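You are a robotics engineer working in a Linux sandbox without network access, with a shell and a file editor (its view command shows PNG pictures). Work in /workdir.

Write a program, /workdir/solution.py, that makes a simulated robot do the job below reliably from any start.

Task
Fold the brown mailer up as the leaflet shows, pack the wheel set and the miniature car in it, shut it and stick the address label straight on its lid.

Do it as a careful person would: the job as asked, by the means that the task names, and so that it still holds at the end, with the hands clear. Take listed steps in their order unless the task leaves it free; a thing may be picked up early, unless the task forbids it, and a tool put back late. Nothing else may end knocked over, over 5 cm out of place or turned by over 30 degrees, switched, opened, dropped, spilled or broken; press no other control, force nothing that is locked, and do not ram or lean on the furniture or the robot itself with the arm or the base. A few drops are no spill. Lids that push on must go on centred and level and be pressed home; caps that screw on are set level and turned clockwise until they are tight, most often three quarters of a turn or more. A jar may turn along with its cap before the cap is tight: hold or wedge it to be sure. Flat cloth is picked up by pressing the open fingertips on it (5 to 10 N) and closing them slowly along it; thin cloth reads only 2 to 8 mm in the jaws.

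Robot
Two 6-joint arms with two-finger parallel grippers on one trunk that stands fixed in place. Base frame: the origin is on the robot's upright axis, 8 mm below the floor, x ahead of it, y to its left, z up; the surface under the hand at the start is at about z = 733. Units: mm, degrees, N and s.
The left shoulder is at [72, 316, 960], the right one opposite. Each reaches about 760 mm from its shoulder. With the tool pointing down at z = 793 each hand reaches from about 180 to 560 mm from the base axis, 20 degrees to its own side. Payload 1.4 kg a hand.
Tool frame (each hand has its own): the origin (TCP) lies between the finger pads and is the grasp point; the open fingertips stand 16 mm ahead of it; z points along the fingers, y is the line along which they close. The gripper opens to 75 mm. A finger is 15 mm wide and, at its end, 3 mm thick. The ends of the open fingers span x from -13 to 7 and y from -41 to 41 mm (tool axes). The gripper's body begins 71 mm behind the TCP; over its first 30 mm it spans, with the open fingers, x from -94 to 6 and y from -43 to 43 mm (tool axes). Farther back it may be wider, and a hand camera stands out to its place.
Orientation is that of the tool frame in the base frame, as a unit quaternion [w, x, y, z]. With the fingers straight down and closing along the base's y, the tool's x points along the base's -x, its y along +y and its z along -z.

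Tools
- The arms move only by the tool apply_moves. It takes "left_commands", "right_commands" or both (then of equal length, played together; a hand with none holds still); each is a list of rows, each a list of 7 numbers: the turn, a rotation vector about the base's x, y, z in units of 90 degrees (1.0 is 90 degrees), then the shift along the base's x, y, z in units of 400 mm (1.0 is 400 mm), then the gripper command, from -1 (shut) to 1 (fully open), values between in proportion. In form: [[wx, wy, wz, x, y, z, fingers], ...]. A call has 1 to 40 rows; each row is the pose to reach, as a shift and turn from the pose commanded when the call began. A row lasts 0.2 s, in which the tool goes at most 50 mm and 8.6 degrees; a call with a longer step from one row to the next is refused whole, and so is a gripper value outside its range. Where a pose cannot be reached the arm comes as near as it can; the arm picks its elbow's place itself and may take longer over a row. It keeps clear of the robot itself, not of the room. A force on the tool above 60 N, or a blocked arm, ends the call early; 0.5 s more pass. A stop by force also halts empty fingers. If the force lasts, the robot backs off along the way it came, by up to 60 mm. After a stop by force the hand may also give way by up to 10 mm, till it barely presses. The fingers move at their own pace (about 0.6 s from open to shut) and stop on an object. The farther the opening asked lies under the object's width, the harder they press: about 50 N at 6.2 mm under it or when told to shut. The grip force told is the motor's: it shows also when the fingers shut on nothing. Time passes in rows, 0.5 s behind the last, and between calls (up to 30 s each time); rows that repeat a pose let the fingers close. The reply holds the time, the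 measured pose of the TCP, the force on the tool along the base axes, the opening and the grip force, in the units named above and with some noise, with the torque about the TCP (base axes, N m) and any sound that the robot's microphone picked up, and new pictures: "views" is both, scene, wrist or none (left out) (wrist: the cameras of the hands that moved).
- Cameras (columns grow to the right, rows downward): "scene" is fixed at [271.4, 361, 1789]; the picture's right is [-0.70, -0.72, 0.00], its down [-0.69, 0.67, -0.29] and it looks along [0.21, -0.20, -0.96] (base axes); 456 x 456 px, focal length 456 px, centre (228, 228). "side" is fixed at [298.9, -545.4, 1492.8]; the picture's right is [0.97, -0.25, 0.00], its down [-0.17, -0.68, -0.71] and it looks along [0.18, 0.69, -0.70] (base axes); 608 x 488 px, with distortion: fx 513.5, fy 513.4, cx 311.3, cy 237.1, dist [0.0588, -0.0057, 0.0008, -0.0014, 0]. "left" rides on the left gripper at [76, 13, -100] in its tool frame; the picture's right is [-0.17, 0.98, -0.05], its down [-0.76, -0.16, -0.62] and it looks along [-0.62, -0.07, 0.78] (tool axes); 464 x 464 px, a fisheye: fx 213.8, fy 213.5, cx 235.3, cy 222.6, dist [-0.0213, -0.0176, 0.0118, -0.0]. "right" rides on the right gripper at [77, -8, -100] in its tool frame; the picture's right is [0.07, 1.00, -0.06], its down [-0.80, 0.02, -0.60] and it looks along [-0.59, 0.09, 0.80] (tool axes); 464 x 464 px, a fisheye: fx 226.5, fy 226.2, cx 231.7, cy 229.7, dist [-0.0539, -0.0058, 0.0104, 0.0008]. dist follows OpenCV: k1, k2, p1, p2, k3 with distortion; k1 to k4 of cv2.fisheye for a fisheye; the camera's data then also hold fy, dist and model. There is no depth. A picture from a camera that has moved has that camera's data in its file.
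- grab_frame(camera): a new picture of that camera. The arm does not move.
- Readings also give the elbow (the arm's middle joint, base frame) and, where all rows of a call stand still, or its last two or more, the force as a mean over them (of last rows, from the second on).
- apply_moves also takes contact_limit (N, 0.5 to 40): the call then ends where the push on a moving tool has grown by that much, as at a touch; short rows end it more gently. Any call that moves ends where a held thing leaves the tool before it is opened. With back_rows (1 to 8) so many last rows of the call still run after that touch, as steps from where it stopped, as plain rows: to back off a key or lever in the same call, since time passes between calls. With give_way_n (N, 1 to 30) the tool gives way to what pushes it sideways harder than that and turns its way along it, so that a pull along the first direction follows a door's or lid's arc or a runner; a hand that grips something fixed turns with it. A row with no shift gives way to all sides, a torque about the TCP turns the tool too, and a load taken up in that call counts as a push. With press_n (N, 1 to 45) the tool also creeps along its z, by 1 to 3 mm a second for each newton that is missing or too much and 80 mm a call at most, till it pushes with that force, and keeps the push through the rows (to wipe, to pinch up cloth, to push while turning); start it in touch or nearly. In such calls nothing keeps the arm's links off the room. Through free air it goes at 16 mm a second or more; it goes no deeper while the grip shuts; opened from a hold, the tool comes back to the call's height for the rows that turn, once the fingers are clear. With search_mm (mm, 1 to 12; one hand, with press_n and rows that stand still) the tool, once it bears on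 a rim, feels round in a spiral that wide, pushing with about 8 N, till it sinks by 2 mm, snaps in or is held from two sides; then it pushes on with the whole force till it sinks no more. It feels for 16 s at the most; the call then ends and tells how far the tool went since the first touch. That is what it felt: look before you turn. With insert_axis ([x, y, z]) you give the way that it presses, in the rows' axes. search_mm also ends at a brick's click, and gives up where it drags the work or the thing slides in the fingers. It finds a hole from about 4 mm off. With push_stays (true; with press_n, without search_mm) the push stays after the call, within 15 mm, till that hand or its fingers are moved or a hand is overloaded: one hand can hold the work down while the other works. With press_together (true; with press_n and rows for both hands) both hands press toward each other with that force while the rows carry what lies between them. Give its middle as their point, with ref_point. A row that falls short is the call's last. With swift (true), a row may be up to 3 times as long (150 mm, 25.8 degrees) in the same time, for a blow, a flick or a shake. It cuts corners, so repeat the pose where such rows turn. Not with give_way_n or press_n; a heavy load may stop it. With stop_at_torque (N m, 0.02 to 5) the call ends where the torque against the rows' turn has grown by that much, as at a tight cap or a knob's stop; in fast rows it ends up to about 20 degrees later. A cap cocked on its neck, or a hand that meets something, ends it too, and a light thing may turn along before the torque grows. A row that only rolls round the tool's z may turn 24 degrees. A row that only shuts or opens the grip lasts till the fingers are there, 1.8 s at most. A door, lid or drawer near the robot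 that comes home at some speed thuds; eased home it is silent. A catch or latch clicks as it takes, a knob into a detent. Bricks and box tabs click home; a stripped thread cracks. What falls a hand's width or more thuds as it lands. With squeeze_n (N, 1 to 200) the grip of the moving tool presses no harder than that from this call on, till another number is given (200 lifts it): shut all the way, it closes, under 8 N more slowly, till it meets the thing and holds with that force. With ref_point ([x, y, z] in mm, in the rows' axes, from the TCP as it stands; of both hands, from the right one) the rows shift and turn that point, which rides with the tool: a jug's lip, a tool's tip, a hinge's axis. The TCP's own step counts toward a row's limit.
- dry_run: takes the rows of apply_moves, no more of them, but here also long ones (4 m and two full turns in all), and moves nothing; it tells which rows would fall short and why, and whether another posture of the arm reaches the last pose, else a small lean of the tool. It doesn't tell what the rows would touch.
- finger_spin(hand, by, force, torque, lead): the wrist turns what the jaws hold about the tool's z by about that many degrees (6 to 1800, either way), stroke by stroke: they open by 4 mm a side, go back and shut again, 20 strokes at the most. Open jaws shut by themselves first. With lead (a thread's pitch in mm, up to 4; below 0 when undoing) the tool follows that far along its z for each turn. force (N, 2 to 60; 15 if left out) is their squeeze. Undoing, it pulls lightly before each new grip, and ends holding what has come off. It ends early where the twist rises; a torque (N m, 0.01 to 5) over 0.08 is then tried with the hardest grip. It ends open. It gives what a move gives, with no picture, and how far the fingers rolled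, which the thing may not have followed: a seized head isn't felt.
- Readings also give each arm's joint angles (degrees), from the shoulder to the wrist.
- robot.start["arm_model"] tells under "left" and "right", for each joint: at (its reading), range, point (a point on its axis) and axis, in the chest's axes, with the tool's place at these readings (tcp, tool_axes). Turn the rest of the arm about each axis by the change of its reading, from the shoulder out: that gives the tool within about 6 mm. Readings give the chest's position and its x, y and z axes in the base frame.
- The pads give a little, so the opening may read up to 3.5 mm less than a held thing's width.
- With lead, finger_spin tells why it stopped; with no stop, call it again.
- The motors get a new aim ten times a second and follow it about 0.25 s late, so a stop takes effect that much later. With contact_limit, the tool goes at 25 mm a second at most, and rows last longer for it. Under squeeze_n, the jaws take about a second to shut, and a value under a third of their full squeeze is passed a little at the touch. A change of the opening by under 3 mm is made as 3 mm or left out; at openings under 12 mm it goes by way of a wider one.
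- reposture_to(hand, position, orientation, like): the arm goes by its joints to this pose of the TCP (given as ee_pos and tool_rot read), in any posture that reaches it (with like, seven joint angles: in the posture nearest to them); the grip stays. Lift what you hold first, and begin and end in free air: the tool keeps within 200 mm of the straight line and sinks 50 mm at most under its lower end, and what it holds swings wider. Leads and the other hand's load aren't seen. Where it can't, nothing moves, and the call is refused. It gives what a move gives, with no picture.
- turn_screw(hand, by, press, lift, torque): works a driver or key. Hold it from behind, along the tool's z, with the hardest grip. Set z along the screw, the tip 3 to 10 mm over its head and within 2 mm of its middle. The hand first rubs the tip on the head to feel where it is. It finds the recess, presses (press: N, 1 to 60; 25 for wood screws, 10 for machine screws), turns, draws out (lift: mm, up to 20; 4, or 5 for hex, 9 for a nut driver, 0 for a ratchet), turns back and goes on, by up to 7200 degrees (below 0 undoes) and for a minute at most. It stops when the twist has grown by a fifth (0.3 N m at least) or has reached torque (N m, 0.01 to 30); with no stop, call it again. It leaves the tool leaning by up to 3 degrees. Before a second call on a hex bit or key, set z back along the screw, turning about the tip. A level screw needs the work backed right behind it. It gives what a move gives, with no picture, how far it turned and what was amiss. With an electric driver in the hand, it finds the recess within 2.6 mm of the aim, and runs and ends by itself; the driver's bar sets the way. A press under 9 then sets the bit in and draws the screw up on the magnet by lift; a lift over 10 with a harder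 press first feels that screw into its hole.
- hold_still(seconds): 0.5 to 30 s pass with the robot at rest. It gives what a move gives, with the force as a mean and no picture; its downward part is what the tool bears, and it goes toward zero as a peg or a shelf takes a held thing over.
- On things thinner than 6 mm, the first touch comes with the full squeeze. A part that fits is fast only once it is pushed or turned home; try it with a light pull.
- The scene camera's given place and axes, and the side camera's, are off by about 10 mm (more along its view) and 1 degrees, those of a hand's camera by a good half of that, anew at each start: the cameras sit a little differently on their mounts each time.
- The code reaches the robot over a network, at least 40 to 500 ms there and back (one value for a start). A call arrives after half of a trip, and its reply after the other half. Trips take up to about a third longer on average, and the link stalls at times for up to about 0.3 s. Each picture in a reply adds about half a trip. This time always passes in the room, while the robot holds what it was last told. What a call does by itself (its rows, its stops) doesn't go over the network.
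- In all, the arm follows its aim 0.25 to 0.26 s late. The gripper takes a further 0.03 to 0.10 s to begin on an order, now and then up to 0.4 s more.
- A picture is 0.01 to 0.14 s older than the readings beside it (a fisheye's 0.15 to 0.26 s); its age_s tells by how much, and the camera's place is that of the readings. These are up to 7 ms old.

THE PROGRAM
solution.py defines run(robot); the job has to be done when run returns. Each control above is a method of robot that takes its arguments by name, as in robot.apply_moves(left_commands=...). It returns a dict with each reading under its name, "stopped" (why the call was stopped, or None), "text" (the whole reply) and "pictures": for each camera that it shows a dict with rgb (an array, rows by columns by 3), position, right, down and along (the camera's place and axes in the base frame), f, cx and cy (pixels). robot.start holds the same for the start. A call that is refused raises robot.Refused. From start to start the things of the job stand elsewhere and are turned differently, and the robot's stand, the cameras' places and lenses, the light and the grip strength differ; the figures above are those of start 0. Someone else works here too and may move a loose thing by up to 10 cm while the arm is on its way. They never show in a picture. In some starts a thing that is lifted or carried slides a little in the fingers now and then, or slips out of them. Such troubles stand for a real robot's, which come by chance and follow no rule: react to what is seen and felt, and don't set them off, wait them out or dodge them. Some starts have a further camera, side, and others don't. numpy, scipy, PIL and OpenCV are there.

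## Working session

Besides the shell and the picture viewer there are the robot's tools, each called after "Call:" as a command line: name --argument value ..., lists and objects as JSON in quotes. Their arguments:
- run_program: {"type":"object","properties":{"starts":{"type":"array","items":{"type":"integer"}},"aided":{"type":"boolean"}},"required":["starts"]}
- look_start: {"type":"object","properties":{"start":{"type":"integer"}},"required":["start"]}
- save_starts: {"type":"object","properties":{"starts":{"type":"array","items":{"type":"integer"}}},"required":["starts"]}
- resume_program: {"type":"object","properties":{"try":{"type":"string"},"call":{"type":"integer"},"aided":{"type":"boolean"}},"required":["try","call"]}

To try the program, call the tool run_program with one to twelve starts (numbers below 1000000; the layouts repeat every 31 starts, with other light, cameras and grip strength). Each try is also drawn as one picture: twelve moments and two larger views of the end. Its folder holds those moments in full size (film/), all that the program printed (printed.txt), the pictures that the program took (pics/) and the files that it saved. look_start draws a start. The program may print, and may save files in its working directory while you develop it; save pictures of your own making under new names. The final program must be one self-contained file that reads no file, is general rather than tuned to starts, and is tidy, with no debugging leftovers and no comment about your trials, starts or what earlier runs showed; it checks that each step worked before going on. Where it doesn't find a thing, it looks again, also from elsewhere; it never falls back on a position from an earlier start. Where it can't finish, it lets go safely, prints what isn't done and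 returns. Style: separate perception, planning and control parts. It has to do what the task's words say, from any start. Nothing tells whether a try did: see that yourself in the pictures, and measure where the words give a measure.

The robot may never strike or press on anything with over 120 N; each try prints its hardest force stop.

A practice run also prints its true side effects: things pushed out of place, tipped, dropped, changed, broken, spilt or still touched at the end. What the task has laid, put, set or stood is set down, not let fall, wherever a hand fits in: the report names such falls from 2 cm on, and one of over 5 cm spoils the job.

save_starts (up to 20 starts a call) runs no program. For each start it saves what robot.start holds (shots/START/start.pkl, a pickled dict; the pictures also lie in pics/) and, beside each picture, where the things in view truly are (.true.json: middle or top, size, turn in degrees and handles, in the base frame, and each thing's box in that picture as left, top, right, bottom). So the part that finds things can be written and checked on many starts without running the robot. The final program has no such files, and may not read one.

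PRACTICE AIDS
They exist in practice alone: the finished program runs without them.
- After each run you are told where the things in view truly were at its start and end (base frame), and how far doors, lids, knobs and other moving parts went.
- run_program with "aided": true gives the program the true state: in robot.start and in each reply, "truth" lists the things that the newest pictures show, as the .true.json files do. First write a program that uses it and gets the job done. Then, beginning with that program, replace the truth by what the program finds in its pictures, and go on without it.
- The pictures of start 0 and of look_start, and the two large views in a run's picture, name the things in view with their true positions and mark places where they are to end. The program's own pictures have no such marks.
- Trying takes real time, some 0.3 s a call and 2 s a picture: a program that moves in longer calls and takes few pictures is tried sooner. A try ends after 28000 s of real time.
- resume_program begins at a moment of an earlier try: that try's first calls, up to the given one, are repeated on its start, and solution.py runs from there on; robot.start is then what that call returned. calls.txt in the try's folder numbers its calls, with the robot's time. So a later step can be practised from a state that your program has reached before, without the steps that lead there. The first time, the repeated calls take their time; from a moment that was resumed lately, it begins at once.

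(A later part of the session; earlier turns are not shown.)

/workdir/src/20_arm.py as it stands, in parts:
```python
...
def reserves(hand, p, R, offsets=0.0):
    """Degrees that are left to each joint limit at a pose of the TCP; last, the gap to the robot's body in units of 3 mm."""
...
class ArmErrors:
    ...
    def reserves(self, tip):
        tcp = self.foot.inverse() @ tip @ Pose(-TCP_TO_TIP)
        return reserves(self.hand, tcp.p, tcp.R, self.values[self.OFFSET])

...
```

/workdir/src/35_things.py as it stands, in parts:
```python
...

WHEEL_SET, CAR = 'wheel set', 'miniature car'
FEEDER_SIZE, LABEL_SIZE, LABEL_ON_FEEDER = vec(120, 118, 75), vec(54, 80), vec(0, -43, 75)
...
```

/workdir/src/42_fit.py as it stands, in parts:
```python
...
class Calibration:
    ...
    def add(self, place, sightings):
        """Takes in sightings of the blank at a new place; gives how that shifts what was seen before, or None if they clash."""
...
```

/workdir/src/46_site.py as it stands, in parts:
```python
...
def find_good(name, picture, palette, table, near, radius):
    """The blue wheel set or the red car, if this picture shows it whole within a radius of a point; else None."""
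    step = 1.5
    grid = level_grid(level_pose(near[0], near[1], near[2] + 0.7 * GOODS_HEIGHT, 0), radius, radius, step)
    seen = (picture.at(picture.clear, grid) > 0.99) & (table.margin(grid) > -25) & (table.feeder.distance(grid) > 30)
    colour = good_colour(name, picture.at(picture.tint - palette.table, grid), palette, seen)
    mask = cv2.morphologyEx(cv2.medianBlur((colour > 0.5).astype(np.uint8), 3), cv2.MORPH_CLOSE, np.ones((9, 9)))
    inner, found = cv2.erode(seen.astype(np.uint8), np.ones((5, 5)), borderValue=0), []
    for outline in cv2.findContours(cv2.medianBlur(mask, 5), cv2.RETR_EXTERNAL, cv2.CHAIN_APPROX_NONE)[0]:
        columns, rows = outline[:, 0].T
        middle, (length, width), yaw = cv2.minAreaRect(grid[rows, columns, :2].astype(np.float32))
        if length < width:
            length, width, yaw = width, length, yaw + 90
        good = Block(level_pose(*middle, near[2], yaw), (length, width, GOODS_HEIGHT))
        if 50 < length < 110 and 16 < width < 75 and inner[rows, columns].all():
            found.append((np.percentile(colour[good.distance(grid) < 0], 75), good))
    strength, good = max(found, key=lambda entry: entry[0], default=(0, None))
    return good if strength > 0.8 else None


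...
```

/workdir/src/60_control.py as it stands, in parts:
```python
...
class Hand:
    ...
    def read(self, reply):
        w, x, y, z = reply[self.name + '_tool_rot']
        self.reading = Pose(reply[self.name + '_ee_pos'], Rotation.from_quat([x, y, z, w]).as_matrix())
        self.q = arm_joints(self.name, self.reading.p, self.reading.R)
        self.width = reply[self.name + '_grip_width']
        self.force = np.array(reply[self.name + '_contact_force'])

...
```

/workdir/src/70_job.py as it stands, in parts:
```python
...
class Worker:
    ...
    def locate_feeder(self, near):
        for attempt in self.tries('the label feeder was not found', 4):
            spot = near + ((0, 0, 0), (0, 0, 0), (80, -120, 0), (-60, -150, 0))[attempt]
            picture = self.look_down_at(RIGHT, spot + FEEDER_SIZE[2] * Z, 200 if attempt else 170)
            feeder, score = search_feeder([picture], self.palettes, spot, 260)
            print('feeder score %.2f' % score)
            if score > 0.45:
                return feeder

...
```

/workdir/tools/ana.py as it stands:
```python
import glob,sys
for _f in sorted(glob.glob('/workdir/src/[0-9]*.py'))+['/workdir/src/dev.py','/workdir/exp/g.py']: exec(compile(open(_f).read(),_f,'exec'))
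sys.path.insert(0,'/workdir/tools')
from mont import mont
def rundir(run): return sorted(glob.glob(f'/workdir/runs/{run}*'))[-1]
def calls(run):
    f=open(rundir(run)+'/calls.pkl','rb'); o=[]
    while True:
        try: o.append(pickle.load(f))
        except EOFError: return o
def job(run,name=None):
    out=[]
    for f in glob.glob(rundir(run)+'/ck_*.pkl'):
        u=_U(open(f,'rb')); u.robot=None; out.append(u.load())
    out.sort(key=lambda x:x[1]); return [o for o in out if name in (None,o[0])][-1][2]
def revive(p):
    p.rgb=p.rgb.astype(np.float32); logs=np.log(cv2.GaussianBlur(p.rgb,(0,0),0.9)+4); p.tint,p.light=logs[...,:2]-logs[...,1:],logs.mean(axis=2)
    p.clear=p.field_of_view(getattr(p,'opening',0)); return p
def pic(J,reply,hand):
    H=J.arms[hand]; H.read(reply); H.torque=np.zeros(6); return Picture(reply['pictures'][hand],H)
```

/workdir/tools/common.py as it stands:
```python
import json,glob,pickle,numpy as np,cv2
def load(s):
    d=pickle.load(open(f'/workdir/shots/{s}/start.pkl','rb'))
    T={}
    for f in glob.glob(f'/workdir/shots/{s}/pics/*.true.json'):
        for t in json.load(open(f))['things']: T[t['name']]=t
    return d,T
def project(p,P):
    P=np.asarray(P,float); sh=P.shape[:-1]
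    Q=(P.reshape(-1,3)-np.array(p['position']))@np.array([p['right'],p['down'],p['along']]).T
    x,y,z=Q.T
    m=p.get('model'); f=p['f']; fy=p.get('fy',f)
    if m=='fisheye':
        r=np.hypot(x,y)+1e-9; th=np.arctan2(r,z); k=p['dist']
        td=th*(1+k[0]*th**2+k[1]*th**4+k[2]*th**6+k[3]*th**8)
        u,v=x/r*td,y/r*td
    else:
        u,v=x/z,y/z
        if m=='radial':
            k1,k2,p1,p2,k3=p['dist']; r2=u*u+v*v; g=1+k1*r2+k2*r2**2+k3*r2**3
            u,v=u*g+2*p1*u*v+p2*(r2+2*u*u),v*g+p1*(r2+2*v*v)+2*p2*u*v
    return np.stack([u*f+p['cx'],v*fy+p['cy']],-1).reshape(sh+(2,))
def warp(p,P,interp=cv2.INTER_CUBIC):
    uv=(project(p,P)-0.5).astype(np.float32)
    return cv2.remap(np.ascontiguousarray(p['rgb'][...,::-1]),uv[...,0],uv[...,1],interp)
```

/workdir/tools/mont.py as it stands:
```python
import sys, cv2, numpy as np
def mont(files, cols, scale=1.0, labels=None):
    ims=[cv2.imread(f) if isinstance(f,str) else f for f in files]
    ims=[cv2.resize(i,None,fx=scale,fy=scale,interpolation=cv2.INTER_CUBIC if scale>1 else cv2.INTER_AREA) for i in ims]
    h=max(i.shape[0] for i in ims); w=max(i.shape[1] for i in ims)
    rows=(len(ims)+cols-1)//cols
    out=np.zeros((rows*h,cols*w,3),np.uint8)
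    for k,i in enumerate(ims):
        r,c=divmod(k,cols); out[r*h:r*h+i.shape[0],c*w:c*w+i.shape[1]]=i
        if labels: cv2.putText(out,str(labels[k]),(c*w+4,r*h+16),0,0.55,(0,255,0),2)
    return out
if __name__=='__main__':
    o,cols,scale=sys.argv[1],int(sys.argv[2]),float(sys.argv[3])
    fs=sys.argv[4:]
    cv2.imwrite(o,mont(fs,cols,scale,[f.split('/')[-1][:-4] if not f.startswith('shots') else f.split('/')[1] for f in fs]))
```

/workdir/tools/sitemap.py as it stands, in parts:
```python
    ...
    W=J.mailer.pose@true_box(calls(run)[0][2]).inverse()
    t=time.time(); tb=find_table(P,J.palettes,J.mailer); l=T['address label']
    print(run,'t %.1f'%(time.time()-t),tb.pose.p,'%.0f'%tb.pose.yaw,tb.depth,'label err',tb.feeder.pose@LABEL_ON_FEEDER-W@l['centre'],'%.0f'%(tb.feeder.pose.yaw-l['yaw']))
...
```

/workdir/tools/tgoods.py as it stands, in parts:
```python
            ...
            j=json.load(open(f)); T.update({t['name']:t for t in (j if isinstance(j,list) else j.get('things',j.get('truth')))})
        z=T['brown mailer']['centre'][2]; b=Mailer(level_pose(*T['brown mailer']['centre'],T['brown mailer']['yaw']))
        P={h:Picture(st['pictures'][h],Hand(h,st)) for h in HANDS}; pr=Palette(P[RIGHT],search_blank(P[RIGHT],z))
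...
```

```bash
cd /workdir
cat runs/058*/out.txt runs/059*/out.txt | sed -E 's/box.*//' | cut -c1-120 | paste - - | head -30; python3 - <<'EOF'
import sys; sys.path.insert(0,'tools')
from common import *
o=set()
for s in range(40):
    d,T=load(s); l=T['address label']; f=T.get('label feeder'); o.add((tuple(l['size']),round(l['centre'][2]-T['brown mailer']['centre'][2]),f and (tuple(f['size']),l['yaw']-f['yaw'],round(np.hypot(*(np.subtract(l['centre'],f['centre'])[:2]))))))
print(o)
print({(tuple(T[n]['size'])) for s in range(40) for T in [load(s)[1]] for n in ('wheel set','miniature car')})
EOF
```

```text
resumed label_pick 057_start8 0.10	Traceback (most recent call last):
  File "solution.py", line 394, in run	    try: body(Tap(robot))
         ~~~~^^^^^^^^^^^^	  File "solution.py", line 454, in run
    lab.see(); f(lab); checkpoint(robot,f.__name__,lab)	    ~~~~~~~^^
  File "solution.py", line 434, in see	    b=true_
  File "solution.py", line 404, in true_	    T,_=truth_of(reply); m=T['brown mailer']; a=[0];b=[m['centre'][0]+1j*m['centre'][1]]
                           ~^^^^^^^^^^^^^^^^	KeyError: 'brown mailer'
resumed label_pick 057_start8 0.10	#262 touch r [  1 -23 110] e[ 1 -2  0] F[-1  1  0] w0 B=91 F=89 lid=91 lO=90 lT=88 lI=91 lW=94 rO=90 rT=78 rI=101
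    [ 3.8  4.2 87.7] 0.0 36 [783.0, 830.0]	#263 half r [  1 -29  95] e[ 1 -1  1] F[2 1 0] w0 B=91 F=89 lid=91 lO=90 lT=88 lI=91 lW=94 rO=90 rT=78 rI=101
    [ 4.9  3.3 78.7] 0.0 21 [783.0, 814.0]	#264 low r [  0 -32  79] e[0 0 1] F[-3  0 -2] w0 
    [ 4.   1.2 71.7] 0.0 1 [783.0, 798.0]	#266 pressed l [-2 27 64] e[-2  0 -2] F[ 0  0 -9] w0 
    [ 4.   1.2 70.7] 0.0 5 [782.0, 798.0]	#267 open r [  0 -31  79] e[ 0  1 -2] F[ 1 -1  0] w8 
    [ 4.   1.2 69.7] 0.0 2 [782.0, 795.0]	#268 out r [  1 -56  76] e[ 1 -1 -2] F[2 0 0] w8 
    [ 4.1  0.2 64.7] 0.0 2 [782.0, 785.0]	#269 away r [151 -70 105] e[ 1  0 -1] F[2 0 2] w8 
    [ 4.1  0.2 64.7] 0.0 2 [782.0, 786.0]	#270 lifted l [-1 26 75] e[-1 -1 -3] F[0 1 1] w0 
    [ 4.1  0.2 62.7] 0.0 3 [780.0, 784.0]	#271 press l [-3 10 63] e[-3  0 -3] F[ 1  0 -8] w0 
    [ 4.1  0.2 62.7] 0.0 3 [780.0, 784.0]	#273 press l [-2 -9 62] e[-2 -1 -4] F[ 0 -1 -8] w0 
    [ 4.1  0.2 62.7] 0.0 3 [780.0, 784.0]	#275 press l [ -4 -22  62] e[-4  0 -4] F[ 1  2 -6] w0 
    [ 4.1  0.2 62.7] 0.0 3 [780.0, 784.0]	#277 press l [ -4 -35  61] e[-4 -1 -5] F[ 1  0 -7] w0 
    [ 4.1  0.2 62.7] 0.0 3 [780.0, 784.0]	#279 done l [-29  31 171] e[1 1 1] F[0 2 0] w0 
    [ 4.1  0.2 62.7] 0.0 3 [780.0, 784.0]	== checkpoint stick call 279 t=701
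{((54.0, 80.0, 0.0), 73, None), ((54.0, 80.0, 0.0), 74, ((120.0, 118.0, 75.0), 0.0, 43)), ((54.0, 80.0, 0.0), 74, None), ((54.0, 80.0, 0.0), 73, ((120.0, 118.0, 75.0), 0.0, 43))}
{(68.0, 45.0, 18.0), (73.0, 48.0, 18.0), (71.0, 46.0, 17.0), (75.0, 50.0, 17.0), (80.0, 34.0, 21.0), (73.0, 31.0, 20.0), (69.0, 45.0, 19.0), (70.0, 30.0, 19.0), (66.0, 44.0, 18.0), (74.0, 49.0, 18.0), (77.0, 33.0, 21.0), (71.0, 47.0, 18.0), (72.0, 31.0, 19.0), (75.0, 49.0, 18.0), (74.0, 32.0, 20.0), (78.0, 33.0, 21.0), (66.0, 43.0, 19.0), (70.0, 46.0, 17.0), (75.0, 32.0, 20.0), (73.0, 31.0, 19.0), (81.0, 34.0, 22.0), (69.0, 46.0, 17.0), (69.0, 45.0, 18.0), (76.0, 32.0, 20.0), (66.0, 44.0, 17.0), (65.0, 43.0, 18.0), (79.0, 34.0, 21.0), (67.0, 44.0, 19.0), (71.0, 46.0, 18.0), (66.0, 43.0, 18.0), (80.0, 34.0, 22.0), (73.0, 48.0, 19.0), (75.0, 49.0, 17.0), (68.0, 44.0, 17.0), (70.0, 46.0, 19.0), (71.0, 30.0, 19.0), (72.0, 48.0, 19.0)}
```

```bash
cd /workdir && python3 - <<'EOF'
exec(open('/workdir/tools/ana.py').read())
ims=[]
for r in ('058','059'):
    for n,k,x in calls(r)[1:]:
        for h,p in x['pictures'].items(): ims.append((r,h,p['rgb'][...,::-1].copy()))
print([(i,a,b) for i,(a,b,_) in enumerate(ims)])
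C=calls('071'); L=C[309-178][2]['pictures']['left']['rgb'][170:345,75:250,::-1]
cv2.imwrite('v/a.png',mont([ims[0][2],ims[10][2],ims[-2][2],cv2.resize(cv2.imread('start0/pics/000_side.png')[150:270,420:540],(464,464),interpolation=cv2.INTER_CUBIC)],4,.75))
EOF
```

```text
[(0, '059', 'right'), (1, '059', 'left'), (2, '059', 'right'), (3, '059', 'left'), (4, '059', 'side')]Traceback (most recent call last):
  File "<stdin>", line 8, in <module>
IndexError: list index out of range
```

View /workdir/v/a.png

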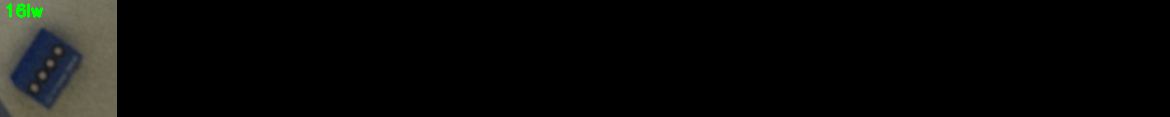

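```bash
cd /workdir && ls src exp tools && wc -l src/*.py
```

```text
exp:
body.py
e1.py
e10.py
e11.py
e12.py
e13.py
e14.py
e15.py
e16.py
e17.py
e18.py
e19.py
e2.py
e20.py
e21.py
e22.py
e23.py
e24.py
e25.py
e26.py
e27.py
e28.py
e29.py
e3.py
e30.py
e31.py
e32.py
e33.py
e34.py
e4.py
e5.py
e6.py
e7.py
e8.py
e9.py
f1.py
g.py
lib.py
lib2.py
lib3.py
x.py
x1.py

src:
10_geometry.py
20_arm.py
30_mailer.py
35_things.py
40_camera.py
42_fit.py
44_track.py
46_site.py
50_paths.py
52_folds.py
54_goods.py
56_stations.py
60_control.py
70_job.py
base0.py
dev.py
kin0.py

tools:
ana.py
avg.py
bodyfit.py
cal1.py
cal2.py
cal3.py
cal4.py
common.py
ed.py
flex.py
layouts.py
lint.py
mock.py
mont.py
plan.py
res.py
side.py
sitemap.py
tgoods.py
tl.py
   118 src/10_geometry.py
   136 src/20_arm.py
    98 src/30_mailer.py
    38 src/35_things.py
    90 src/40_camera.py
   140 src/42_fit.py
    52 src/44_track.py
    95 src/46_site.py
    64 src/50_paths.py
   282 src/52_folds.py
    63 src/54_goods.py
   150 src/56_stations.py
   175 src/60_control.py
   421 src/70_job.py
    37 src/base0.py
    92 src/dev.py
    33 src/kin0.py
  2084 total
```

```bash
cd /workdir && cat src/00*.py src/10_*.py src/20_*.py src/30_*.py src/35_*.py
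```

```text
import re
from contextlib import contextmanager
from copy import copy

import cv2
import numpy as np
from scipy.optimize import least_squares
from scipy.spatial import cKDTree
from scipy.spatial.transform import Rotation

# =====================================================================================================
# Geometry
# =====================================================================================================

X, Y, Z = np.eye(3)
LEFT, RIGHT = 'left', 'right'
HANDS = (LEFT, RIGHT)
SIDE = {LEFT: 1, RIGHT: -1}
OTHER = {LEFT: RIGHT, RIGHT: LEFT}


class Failure(Exception):
    """A step that could not be done."""


class Mishap(Exception):
    """A move that went wrong; the step may be tried again."""


def vec(*values):
    return np.array(values, float)


def unit(v):
    v = np.asarray(v, float)
    return v / (np.linalg.norm(v, axis=-1, keepdims=True) + 1e-12)


def cos(degrees):
    return np.cos(np.radians(degrees))


def sin(degrees):
    return np.sin(np.radians(degrees))


def bearing(v):
    return np.degrees(np.arctan2(v[1], v[0]))


def wrap(degrees, period=360.0):
    return (degrees + period / 2) % period - period / 2


def turn(rotation_vector):
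    """Rotation matrix of a rotation vector in degrees."""
    return cv2.Rodrigues(np.radians(np.asarray(rotation_vector, float)))[0]


def turn_vector(matrix):
    return np.degrees(Rotation.from_matrix(matrix).as_rotvec())


class Pose:
    """A rigid transform; `pose @ x` applies it to another pose or to points."""

    def __init__(self, p=(0, 0, 0), R=None):
        self.p = np.array(p, float)
        self.R = np.eye(3) if R is None else R

    def __matmul__(self, other):
        if isinstance(other, Pose):
            return Pose(self.R @ other.p + self.p, self.R @ other.R)
        return np.asarray(other, float) @ self.R.T + self.p

    def inverse(self):
        return Pose(-self.R.T @ self.p, self.R.T)

    def shifted(self, by):
        return Pose(self.p + by, self.R)

    def toward(self, other, share):
        return Pose(self.p + share * (other.p - self.p), turn(share * turn_vector(other.R @ self.R.T)) @ self.R)

    def gap(self, other):
        """Distance and angle to another pose."""
        return np.linalg.norm(other.p - self.p), np.linalg.norm(turn_vector(other.R @ self.R.T))

    @property
    def yaw(self):
        return bearing(self.R[:, 0])


def level_pose(x, y, z, yaw):
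    return Pose((x, y, z), turn(yaw * Z))


def level_grid(frame, half_x, half_y, step):
    """Points of a level plane round the origin of a frame, x along the rows of the array and y along its columns."""
    xs, ys = np.meshgrid(np.arange(-half_x, half_x + 1e-6, step), np.arange(-half_y, half_y + 1e-6, step), indexing='ij')
    return frame @ np.stack([xs, ys, np.zeros_like(xs)], axis=-1)


def box_distance(points, half_size):
    """How far points are from a box round the origin; below zero inside."""
    beyond = np.abs(points) - half_size
    return np.linalg.norm(np.maximum(beyond, 0), axis=-1) + np.minimum(beyond.max(axis=-1), 0)


def nudged(pose, change):
    """The pose, shifted and turned in its own axes."""
    return pose @ Pose(change[:3], turn(change[3:]))


def difference(pose, other):
    """The nudge that leads from one pose to the other."""
    change = pose.inverse() @ other
    return np.r_[change.p, np.degrees(cv2.Rodrigues(change.R)[0][:, 0])]

# =====================================================================================================
# Models: the arms
# =====================================================================================================

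SHOULDER_OFFSET, UPPER_ARM, FOREARM, FOREARM_OFFSET, WRIST = 20.0, 264.1, 245.0, 59.9, 73.8
WRIST_TO_TCP = vec(44.0, 0, 166.5)
TCP_TO_TIP = vec(0, 0, 16.0)
JOINT_RANGE = np.array([[-148, 173], [-88, 118], [2, 175], [-88, 88], [2, 178], [-118, 118]], float)
STRETCHED_ELBOW, JOINT_RESERVE = 28.0, 4.0
JOINT_STIFFNESS = np.radians([78, 75, 78, 11, 10.5, 10])
JOINT_GIVE = vec(0.07, 0.06, 0.06, 0.33, 0.33, 0.33)
JOINT_FRICTION = vec(0.12, 0.22, 0.25, 0.21, 0.2, 0.15)
BODY = ((vec(0, 0, 838), vec(152, 447, 29)), (vec(0, 0, 1006), vec(105, 270, 50)))
OPEN = 75.0
CAMERA_HULL = np.array([(92, y, z) for y in (-28, 28) for z in (-108, -150)], float)


def arm_foot(hand):
    return vec(60, 300 * SIDE[hand], 960)


def arm_chain(hand, q):
    """Pose of the TCP, and a point and the axis of each joint, at the joint angles q."""
    s = SIDE[hand]
    r1 = turn(-s * q[0] * Z)
    r2, r3, r4 = (r1 @ turn(pitch * Y) for pitch in np.cumsum(q[1:4]))
    r5 = r4 @ turn(-s * (q[4] - 90) * X)
    r6 = r5 @ turn(-s * q[5] * Z)
    points = np.cumsum([arm_foot(hand), r1[:, 0] * SHOULDER_OFFSET, r2[:, 2] * UPPER_ARM,
                        r3 @ (-FOREARM_OFFSET, 0, FOREARM), r4[:, 2] * WRIST, np.zeros(3)], axis=0)
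    axes = np.array([-s * Z, r1[:, 1], r1[:, 1], r1[:, 1], -s * r4[:, 0], -s * r5[:, 2]])
    return Pose(points[4] + r6 @ WRIST_TO_TCP, r6), points, axes


def arm_joints(hand, p, R):
    """Joint angles for a pose of the TCP, or for arrays of poses; an elbow angle under its range means too far."""
    s = SIDE[hand]
    x, y, z = np.moveaxis(p - R @ WRIST_TO_TCP - arm_foot(hand), -1, 0)
    yaw = np.arctan2(y, x)
    aside = np.cos(yaw)[..., None] * R[..., 1, :] - np.sin(yaw)[..., None] * R[..., 0, :]
    pitch = np.arctan2(np.cos(yaw) * R[..., 0, 2] + np.sin(yaw) * R[..., 1, 2], R[..., 2, 2]) % (2 * np.pi)
    out = np.hypot(x, y) - SHOULDER_OFFSET - WRIST * np.sin(pitch)
    up = z - WRIST * np.cos(pitch)
    fore = np.hypot(FOREARM, FOREARM_OFFSET)
    stretch = (out ** 2 + up ** 2 - UPPER_ARM ** 2 - fore ** 2) / (2 * UPPER_ARM * fore)
    bend = np.arccos(np.clip(stretch, -1, 1))
    shoulder = np.arctan2(out, up) - np.arctan2(fore * np.sin(bend), UPPER_ARM + fore * np.cos(bend))
    elbow = bend + np.arctan2(FOREARM_OFFSET, FOREARM) - np.maximum(stretch - 1, 0)
    return np.degrees(np.stack([-s * yaw, shoulder, elbow, pitch - shoulder - elbow,
                                np.pi / 2 + s * np.arcsin(np.clip(aside[..., 2], -1, 1)),
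                                -s * np.arctan2(aside[..., 0], aside[..., 1])], axis=-1))


def reserves(hand, p, R, offsets=0.0):
    """Degrees that are left to each joint limit at a pose of the TCP; last, the gap to the robot's body in units of 3 mm."""
    q = arm_joints(hand, p, R) - offsets
    yaw, pitch, wrist = -SIDE[hand] * q[..., 0], q[..., 1:4].sum(axis=-1), p - R @ WRIST_TO_TCP
    forearm = wrist - WRIST * np.stack([sin(pitch) * cos(yaw), sin(pitch) * sin(yaw), cos(pitch)], axis=-1)
    balls = ((forearm, 56), (wrist, 39), (p + R @ vec(-44, 0, -74), 70), (p + R @ vec(84, 0, -137), 20))
    gap = np.min([box_distance(centre - middle, half) - radius for centre, radius in balls for middle, half in BODY], axis=0)
    return np.concatenate([q - JOINT_RANGE[:, 0], JOINT_RANGE[:, 1] - q, q[..., 2:3] - STRETCHED_ELBOW, gap[..., None] / 3], axis=-1)


def gripper_hull(opening):
    """Outer points of the fingers and of the gripper's body, from the point between the fingertips, in tool axes."""
    half = opening / 2
    corners = [(7, half + 2.4, 0), (-7, half + 2.4, 0), (-26, half + 7, 20), (7, half + 13, 40), (-46, half + 13, 40),
               (-70, half + 15, 55), (7, 32, 70), (-100, 30, 65), (7, 62, 78), (-44, 66, 75), (-95, 62, 78), (7, 62, 102),
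               (-95, 62, 102), (-12, 32, 200), (-76, 32, 200)]
    return np.array([(x, side * y, -back) for x, y, back in corners for side in (-1, 1)], float)


def gravity_torques(hand, q):
    """Rough torque of the arm's own weight at each joint, N m."""
    tcp, points, axes = arm_chain(hand, q)
    centres = np.vstack([(points[1:4] + points[2:5]) / 2, points[4] + 20 * tcp.R[:, 2], points[4] + 85 * tcp.R[:, 2]])
    weights = vec(1.3, 1.0, 0.45, 0.4, 0.55) * 9.81e-3
    carried = np.arange(1, 6)[None, :] >= np.arange(6)[:, None]
    levers = ((centres[None] - points[:, None]) * (carried * weights)[..., None]).sum(axis=1)
    return levers[:, 0] * axes[:, 1] - levers[:, 1] * axes[:, 0]


def push_torques(hand, q, point, force):
    """Torque of each joint, N m, for a force on a point of the tool."""
    _, points, axes = arm_chain(hand, q)
    return np.cross(axes, point - points) @ force / 1000


class ArmErrors:
    """How an arm and its camera truly stand, against what its motors read."""

    OFFSET, SAG, PLAY, FOOT, LEAN, EYE = (slice(a, b) for a, b in ((0, 6), (6, 12), (12, 18), (18, 21), (21, 23), (23, 29)))
    TYPICAL = np.r_[np.zeros(6), 0, 0.05, 0.05, 0.25, 0.1, 0, 0.13, 0.0, 0.0, 0.05, 0.07, 0.09,
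                    np.zeros(4), -0.5, np.zeros(6)]
    SPREAD = np.r_[0.7, 0.7, 0.7, 2.5, 2.5, 2.5, 1e-3, 0.04, 0.06, 0.3, 0.4, 1e-3, np.full(6, 0.06),
                   5, 4, 3, 0.25, 0.3, 3.5, 3.5, 8, 0.35, 0.35, 0.35]

    def __init__(self, hand, values=None):
        self.hand = hand
        self.values = self.TYPICAL.copy() if values is None else values
        lean = turn(np.r_[self.values[self.LEAN], 0])
        self.foot = Pose(arm_foot(hand) - lean @ arm_foot(hand) + self.values[self.FOOT], lean)
        self.eye = Pose(self.values[self.EYE][:3], turn(self.values[self.EYE][3:]))

    def joint_errors(self, load, heading):
        return self.values[self.OFFSET] + self.values[self.SAG] * load - self.values[self.PLAY] * heading

    def true_tcp(self, q, heading, load=None):
        """True pose of the TCP at read joint angles; heading is the way each joint last moved."""
        load = gravity_torques(self.hand, q) if load is None else load
        return self.foot @ arm_chain(self.hand, q + self.joint_errors(load, heading))[0]

    def true_joints(self, tip):
        tcp = self.foot.inverse() @ tip @ Pose(-TCP_TO_TIP)
        return arm_joints(self.hand, tcp.p, tcp.R)

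    def reserves(self, tip):
        tcp = self.foot.inverse() @ tip @ Pose(-TCP_TO_TIP)
        return reserves(self.hand, tcp.p, tcp.R, self.values[self.OFFSET])

    def within_reach(self, tip):
        """The pose itself, or turned about the fingertips as little as the joints and the body ask for."""
        if self.reserves(tip).min() >= JOINT_RESERVE:
            return tip

        def misfit(lean):
            return np.r_[lean, 8 * np.minimum(self.reserves(Pose(tip.p, turn(lean) @ tip.R)) - JOINT_RESERVE, 0)]

        outward = np.cross(unit((tip.p - arm_foot(self.hand)) * (1, 1, 0)), Z)
        first = next((lean for lean in range(2, 70, 4)
                      if self.true_joints(Pose(tip.p, turn(lean * outward) @ tip.R))[2] > STRETCHED_ELBOW), 0)
        leaning = Pose(tip.p, turn(least_squares(misfit, first * outward, max_nfev=15).x) @ tip.R)
        if self.reserves(leaning)[:-1].min() < 1:
            raise Failure('the %s hand cannot reach %s' % (self.hand, tip.p.round()))
        return leaning


# =====================================================================================================
# Models: the mailer
#
# Its frame lies on the table under the middle of its floor: u along its length, v toward the lid, w up.
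# =====================================================================================================

CARD = 3.0
HALF_LENGTH, HALF_DEPTH, HEIGHT = 88.3, 53.5, 64.7
EAR_HINGE, WING_HINGE, TOP_HINGE, INNER_HINGE, INNER_EDGE = 85.0, 77.0, 151.4, 158.1, 220.0
LID_HINGE, FLAP_HINGE, FLAP_EDGE = 116.7, 220.3, 276.0
END = {LEFT: -1, RIGHT: 1}


class Panel:
    """A flat piece of the blank, hinged to its parent along a crease across `outward`, that far from the middle."""

    def __init__(self, parent, outward, crease, outline):
        self.parent, self.axis, self.pivot = parent, np.cross(outward, Z), crease * outward + CARD / 2 * Z
        corners = np.c_[np.array(outline, float), np.full(len(outline), CARD / 2)]
        if np.cross(corners, np.roll(corners, -1, axis=0))[:, 2].sum() < 0:
            corners = corners[::-1]
        self.rim, self.marks, self.tangents = trace(corners)

    def fold(self, angle):
        rotation = turn(angle * self.axis)
        return Pose(self.pivot - rotation @ self.pivot, rotation)


def trace(corners, spacing=5.0):
    """A closed outline in short pieces; and points along its longer sides, with their directions."""
    rim, marks, tangents = [], [], []
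    for start, end in zip(corners, np.roll(corners, -1, axis=0)):
        length, along = np.linalg.norm(end - start), unit(end - start)
        rim += list(np.linspace(start, end, 1 + int(length / 15), endpoint=False))
        for distance in np.linspace(3, length - 3, int(length / spacing)) if length >= 10 else ():
            marks.append(start + distance * along)
            tangents.append(along)
    return np.array(rim), np.array(marks), np.array(tangents)


def cut_panels():
    def whole(half):
        return half + [(-u, v) for u, v in half[::-1]]

    flap_corner = [(50.5 + 22 * cos(a), 254 + 22 * sin(a)) for a in range(0, 91, 18)]
    panels = {
        'floor': Panel(None, X, 0, whole([(HALF_LENGTH, -HALF_DEPTH), (HALF_LENGTH, HALF_DEPTH)])),
        'front': Panel('floor', -Y, HALF_DEPTH,
                       whole([(4, -107.5), (10, -116.6), (EAR_HINGE, -116.6), (EAR_HINGE, -HALF_DEPTH)])),
        'back': Panel('floor', Y, HALF_DEPTH, whole([(EAR_HINGE, HALF_DEPTH), (EAR_HINGE, LID_HINGE)])),
        'lid': Panel('back', Y, LID_HINGE, whole([(WING_HINGE, LID_HINGE), (WING_HINGE, FLAP_HINGE)])),
        'flap': Panel('lid', Y, FLAP_HINGE, whole([(72.5, FLAP_HINGE)] + flap_corner))}
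    ear = [(EAR_HINGE, 56.5), (135, 60), (135, 99), (110, 113), (EAR_HINGE, 114)]
    wing = [(WING_HINGE, 119.5), (90, 122), (100, 127), (110, 135), (120, 146), (131, 161), (131, 192), (WING_HINGE, 212)]
    inner = [(INNER_HINGE, 50), (INNER_EDGE, 48), (INNER_EDGE, 39), (223.5, 37), (223.5, 19), (INNER_EDGE, 17)]
    for side, end in END.items():
        for name, parent, crease, outline in (
                ('front ear', 'front', EAR_HINGE, [(u, -v) for u, v in ear]),
                ('back ear', 'back', EAR_HINGE, ear),
                ('wing', 'lid', WING_HINGE, wing),
                ('outer', 'floor', HALF_LENGTH, [(HALF_LENGTH, HALF_DEPTH), (TOP_HINGE, HALF_DEPTH)]),
                ('top', side + ' outer', TOP_HINGE, [(TOP_HINGE, 50), (INNER_HINGE, 50)]),
                ('inner', side + ' top', INNER_HINGE, inner)):
            if name in ('outer', 'top', 'inner'):
                outline = outline + [(u, -v) for u, v in outline[::-1]]
            panels[side + ' ' + name] = Panel(parent, end * X, crease, [(end * u, v) for u, v in outline])
    return panels


PANELS = cut_panels()


class Mailer:
    """Where the mailer stands and how far each panel is folded."""

    def __init__(self, pose, angles=None):
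        self.pose, self.angles = pose, dict(angles or {})

    def folded(self, angles):
        return Mailer(self.pose, {**self.angles, **angles})

    def panel_poses(self):
        poses = {None: self.pose}
        for name, panel in PANELS.items():
            angle = self.angles.get(name, 0)
            poses[name] = poses[panel.parent] @ panel.fold(angle) if angle else poses[panel.parent]
        return [(panel, poses[name]) for name, panel in PANELS.items()]

    def rims(self):
        return [pose @ panel.rim for panel, pose in self.panel_poses()]

    def edges(self):
        """Points along the panels' edges, the edges' directions, and the step from there to a face of the card."""
        parts = [(pose @ panel.marks, panel.tangents @ pose.R.T, np.tile(CARD / 2 * pose.R[:, 2], (len(panel.marks), 1)))
                 for panel, pose in self.panel_poses()]
        return [np.vstack(column) for column in zip(*parts)]


# =====================================================================================================
# Models: the other things on the table
# =====================================================================================================

WHEEL_SET, CAR = 'wheel set', 'miniature car'
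FEEDER_SIZE, LABEL_SIZE, LABEL_ON_FEEDER = vec(120, 118, 75), vec(54, 80), vec(0, -43, 75)
GOODS_HEIGHT, USUAL_TABLE_HEIGHT = 19.0, 727.0


class Block:
    """A box-shaped thing; its pose is that of the middle of its foot."""

    def __init__(self, pose, size):
        self.pose, self.size = pose, np.array(size, float)

    def distance(self, points):
        return box_distance(self.pose.inverse() @ points, self.size * (0.5, 0.5, 1))

    def footprint(self):
        return level_grid(self.pose, *self.size[:2] / 2, self.size[1] / 4).reshape(-1, 3)


class Table:
    """The free part of the table; its origin lies at the near left corner, with x toward the leaflet."""

    def __init__(self, pose, depth, feeder):
        self.pose, self.depth, self.feeder = pose, depth, feeder

    def margin(self, points):
        """How far points lie inside the near and the left edge."""
        local = self.pose.inverse() @ points
        return np.minimum(local[..., 0], -local[..., 1])

    def clearance(self, points):
        """How far points are from the label feeder and the leaflet."""
        return np.minimum(self.feeder.distance(points), self.depth - (self.pose.inverse() @ points)[..., 0])cat: 'src/00*.py': No such file or directory
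```

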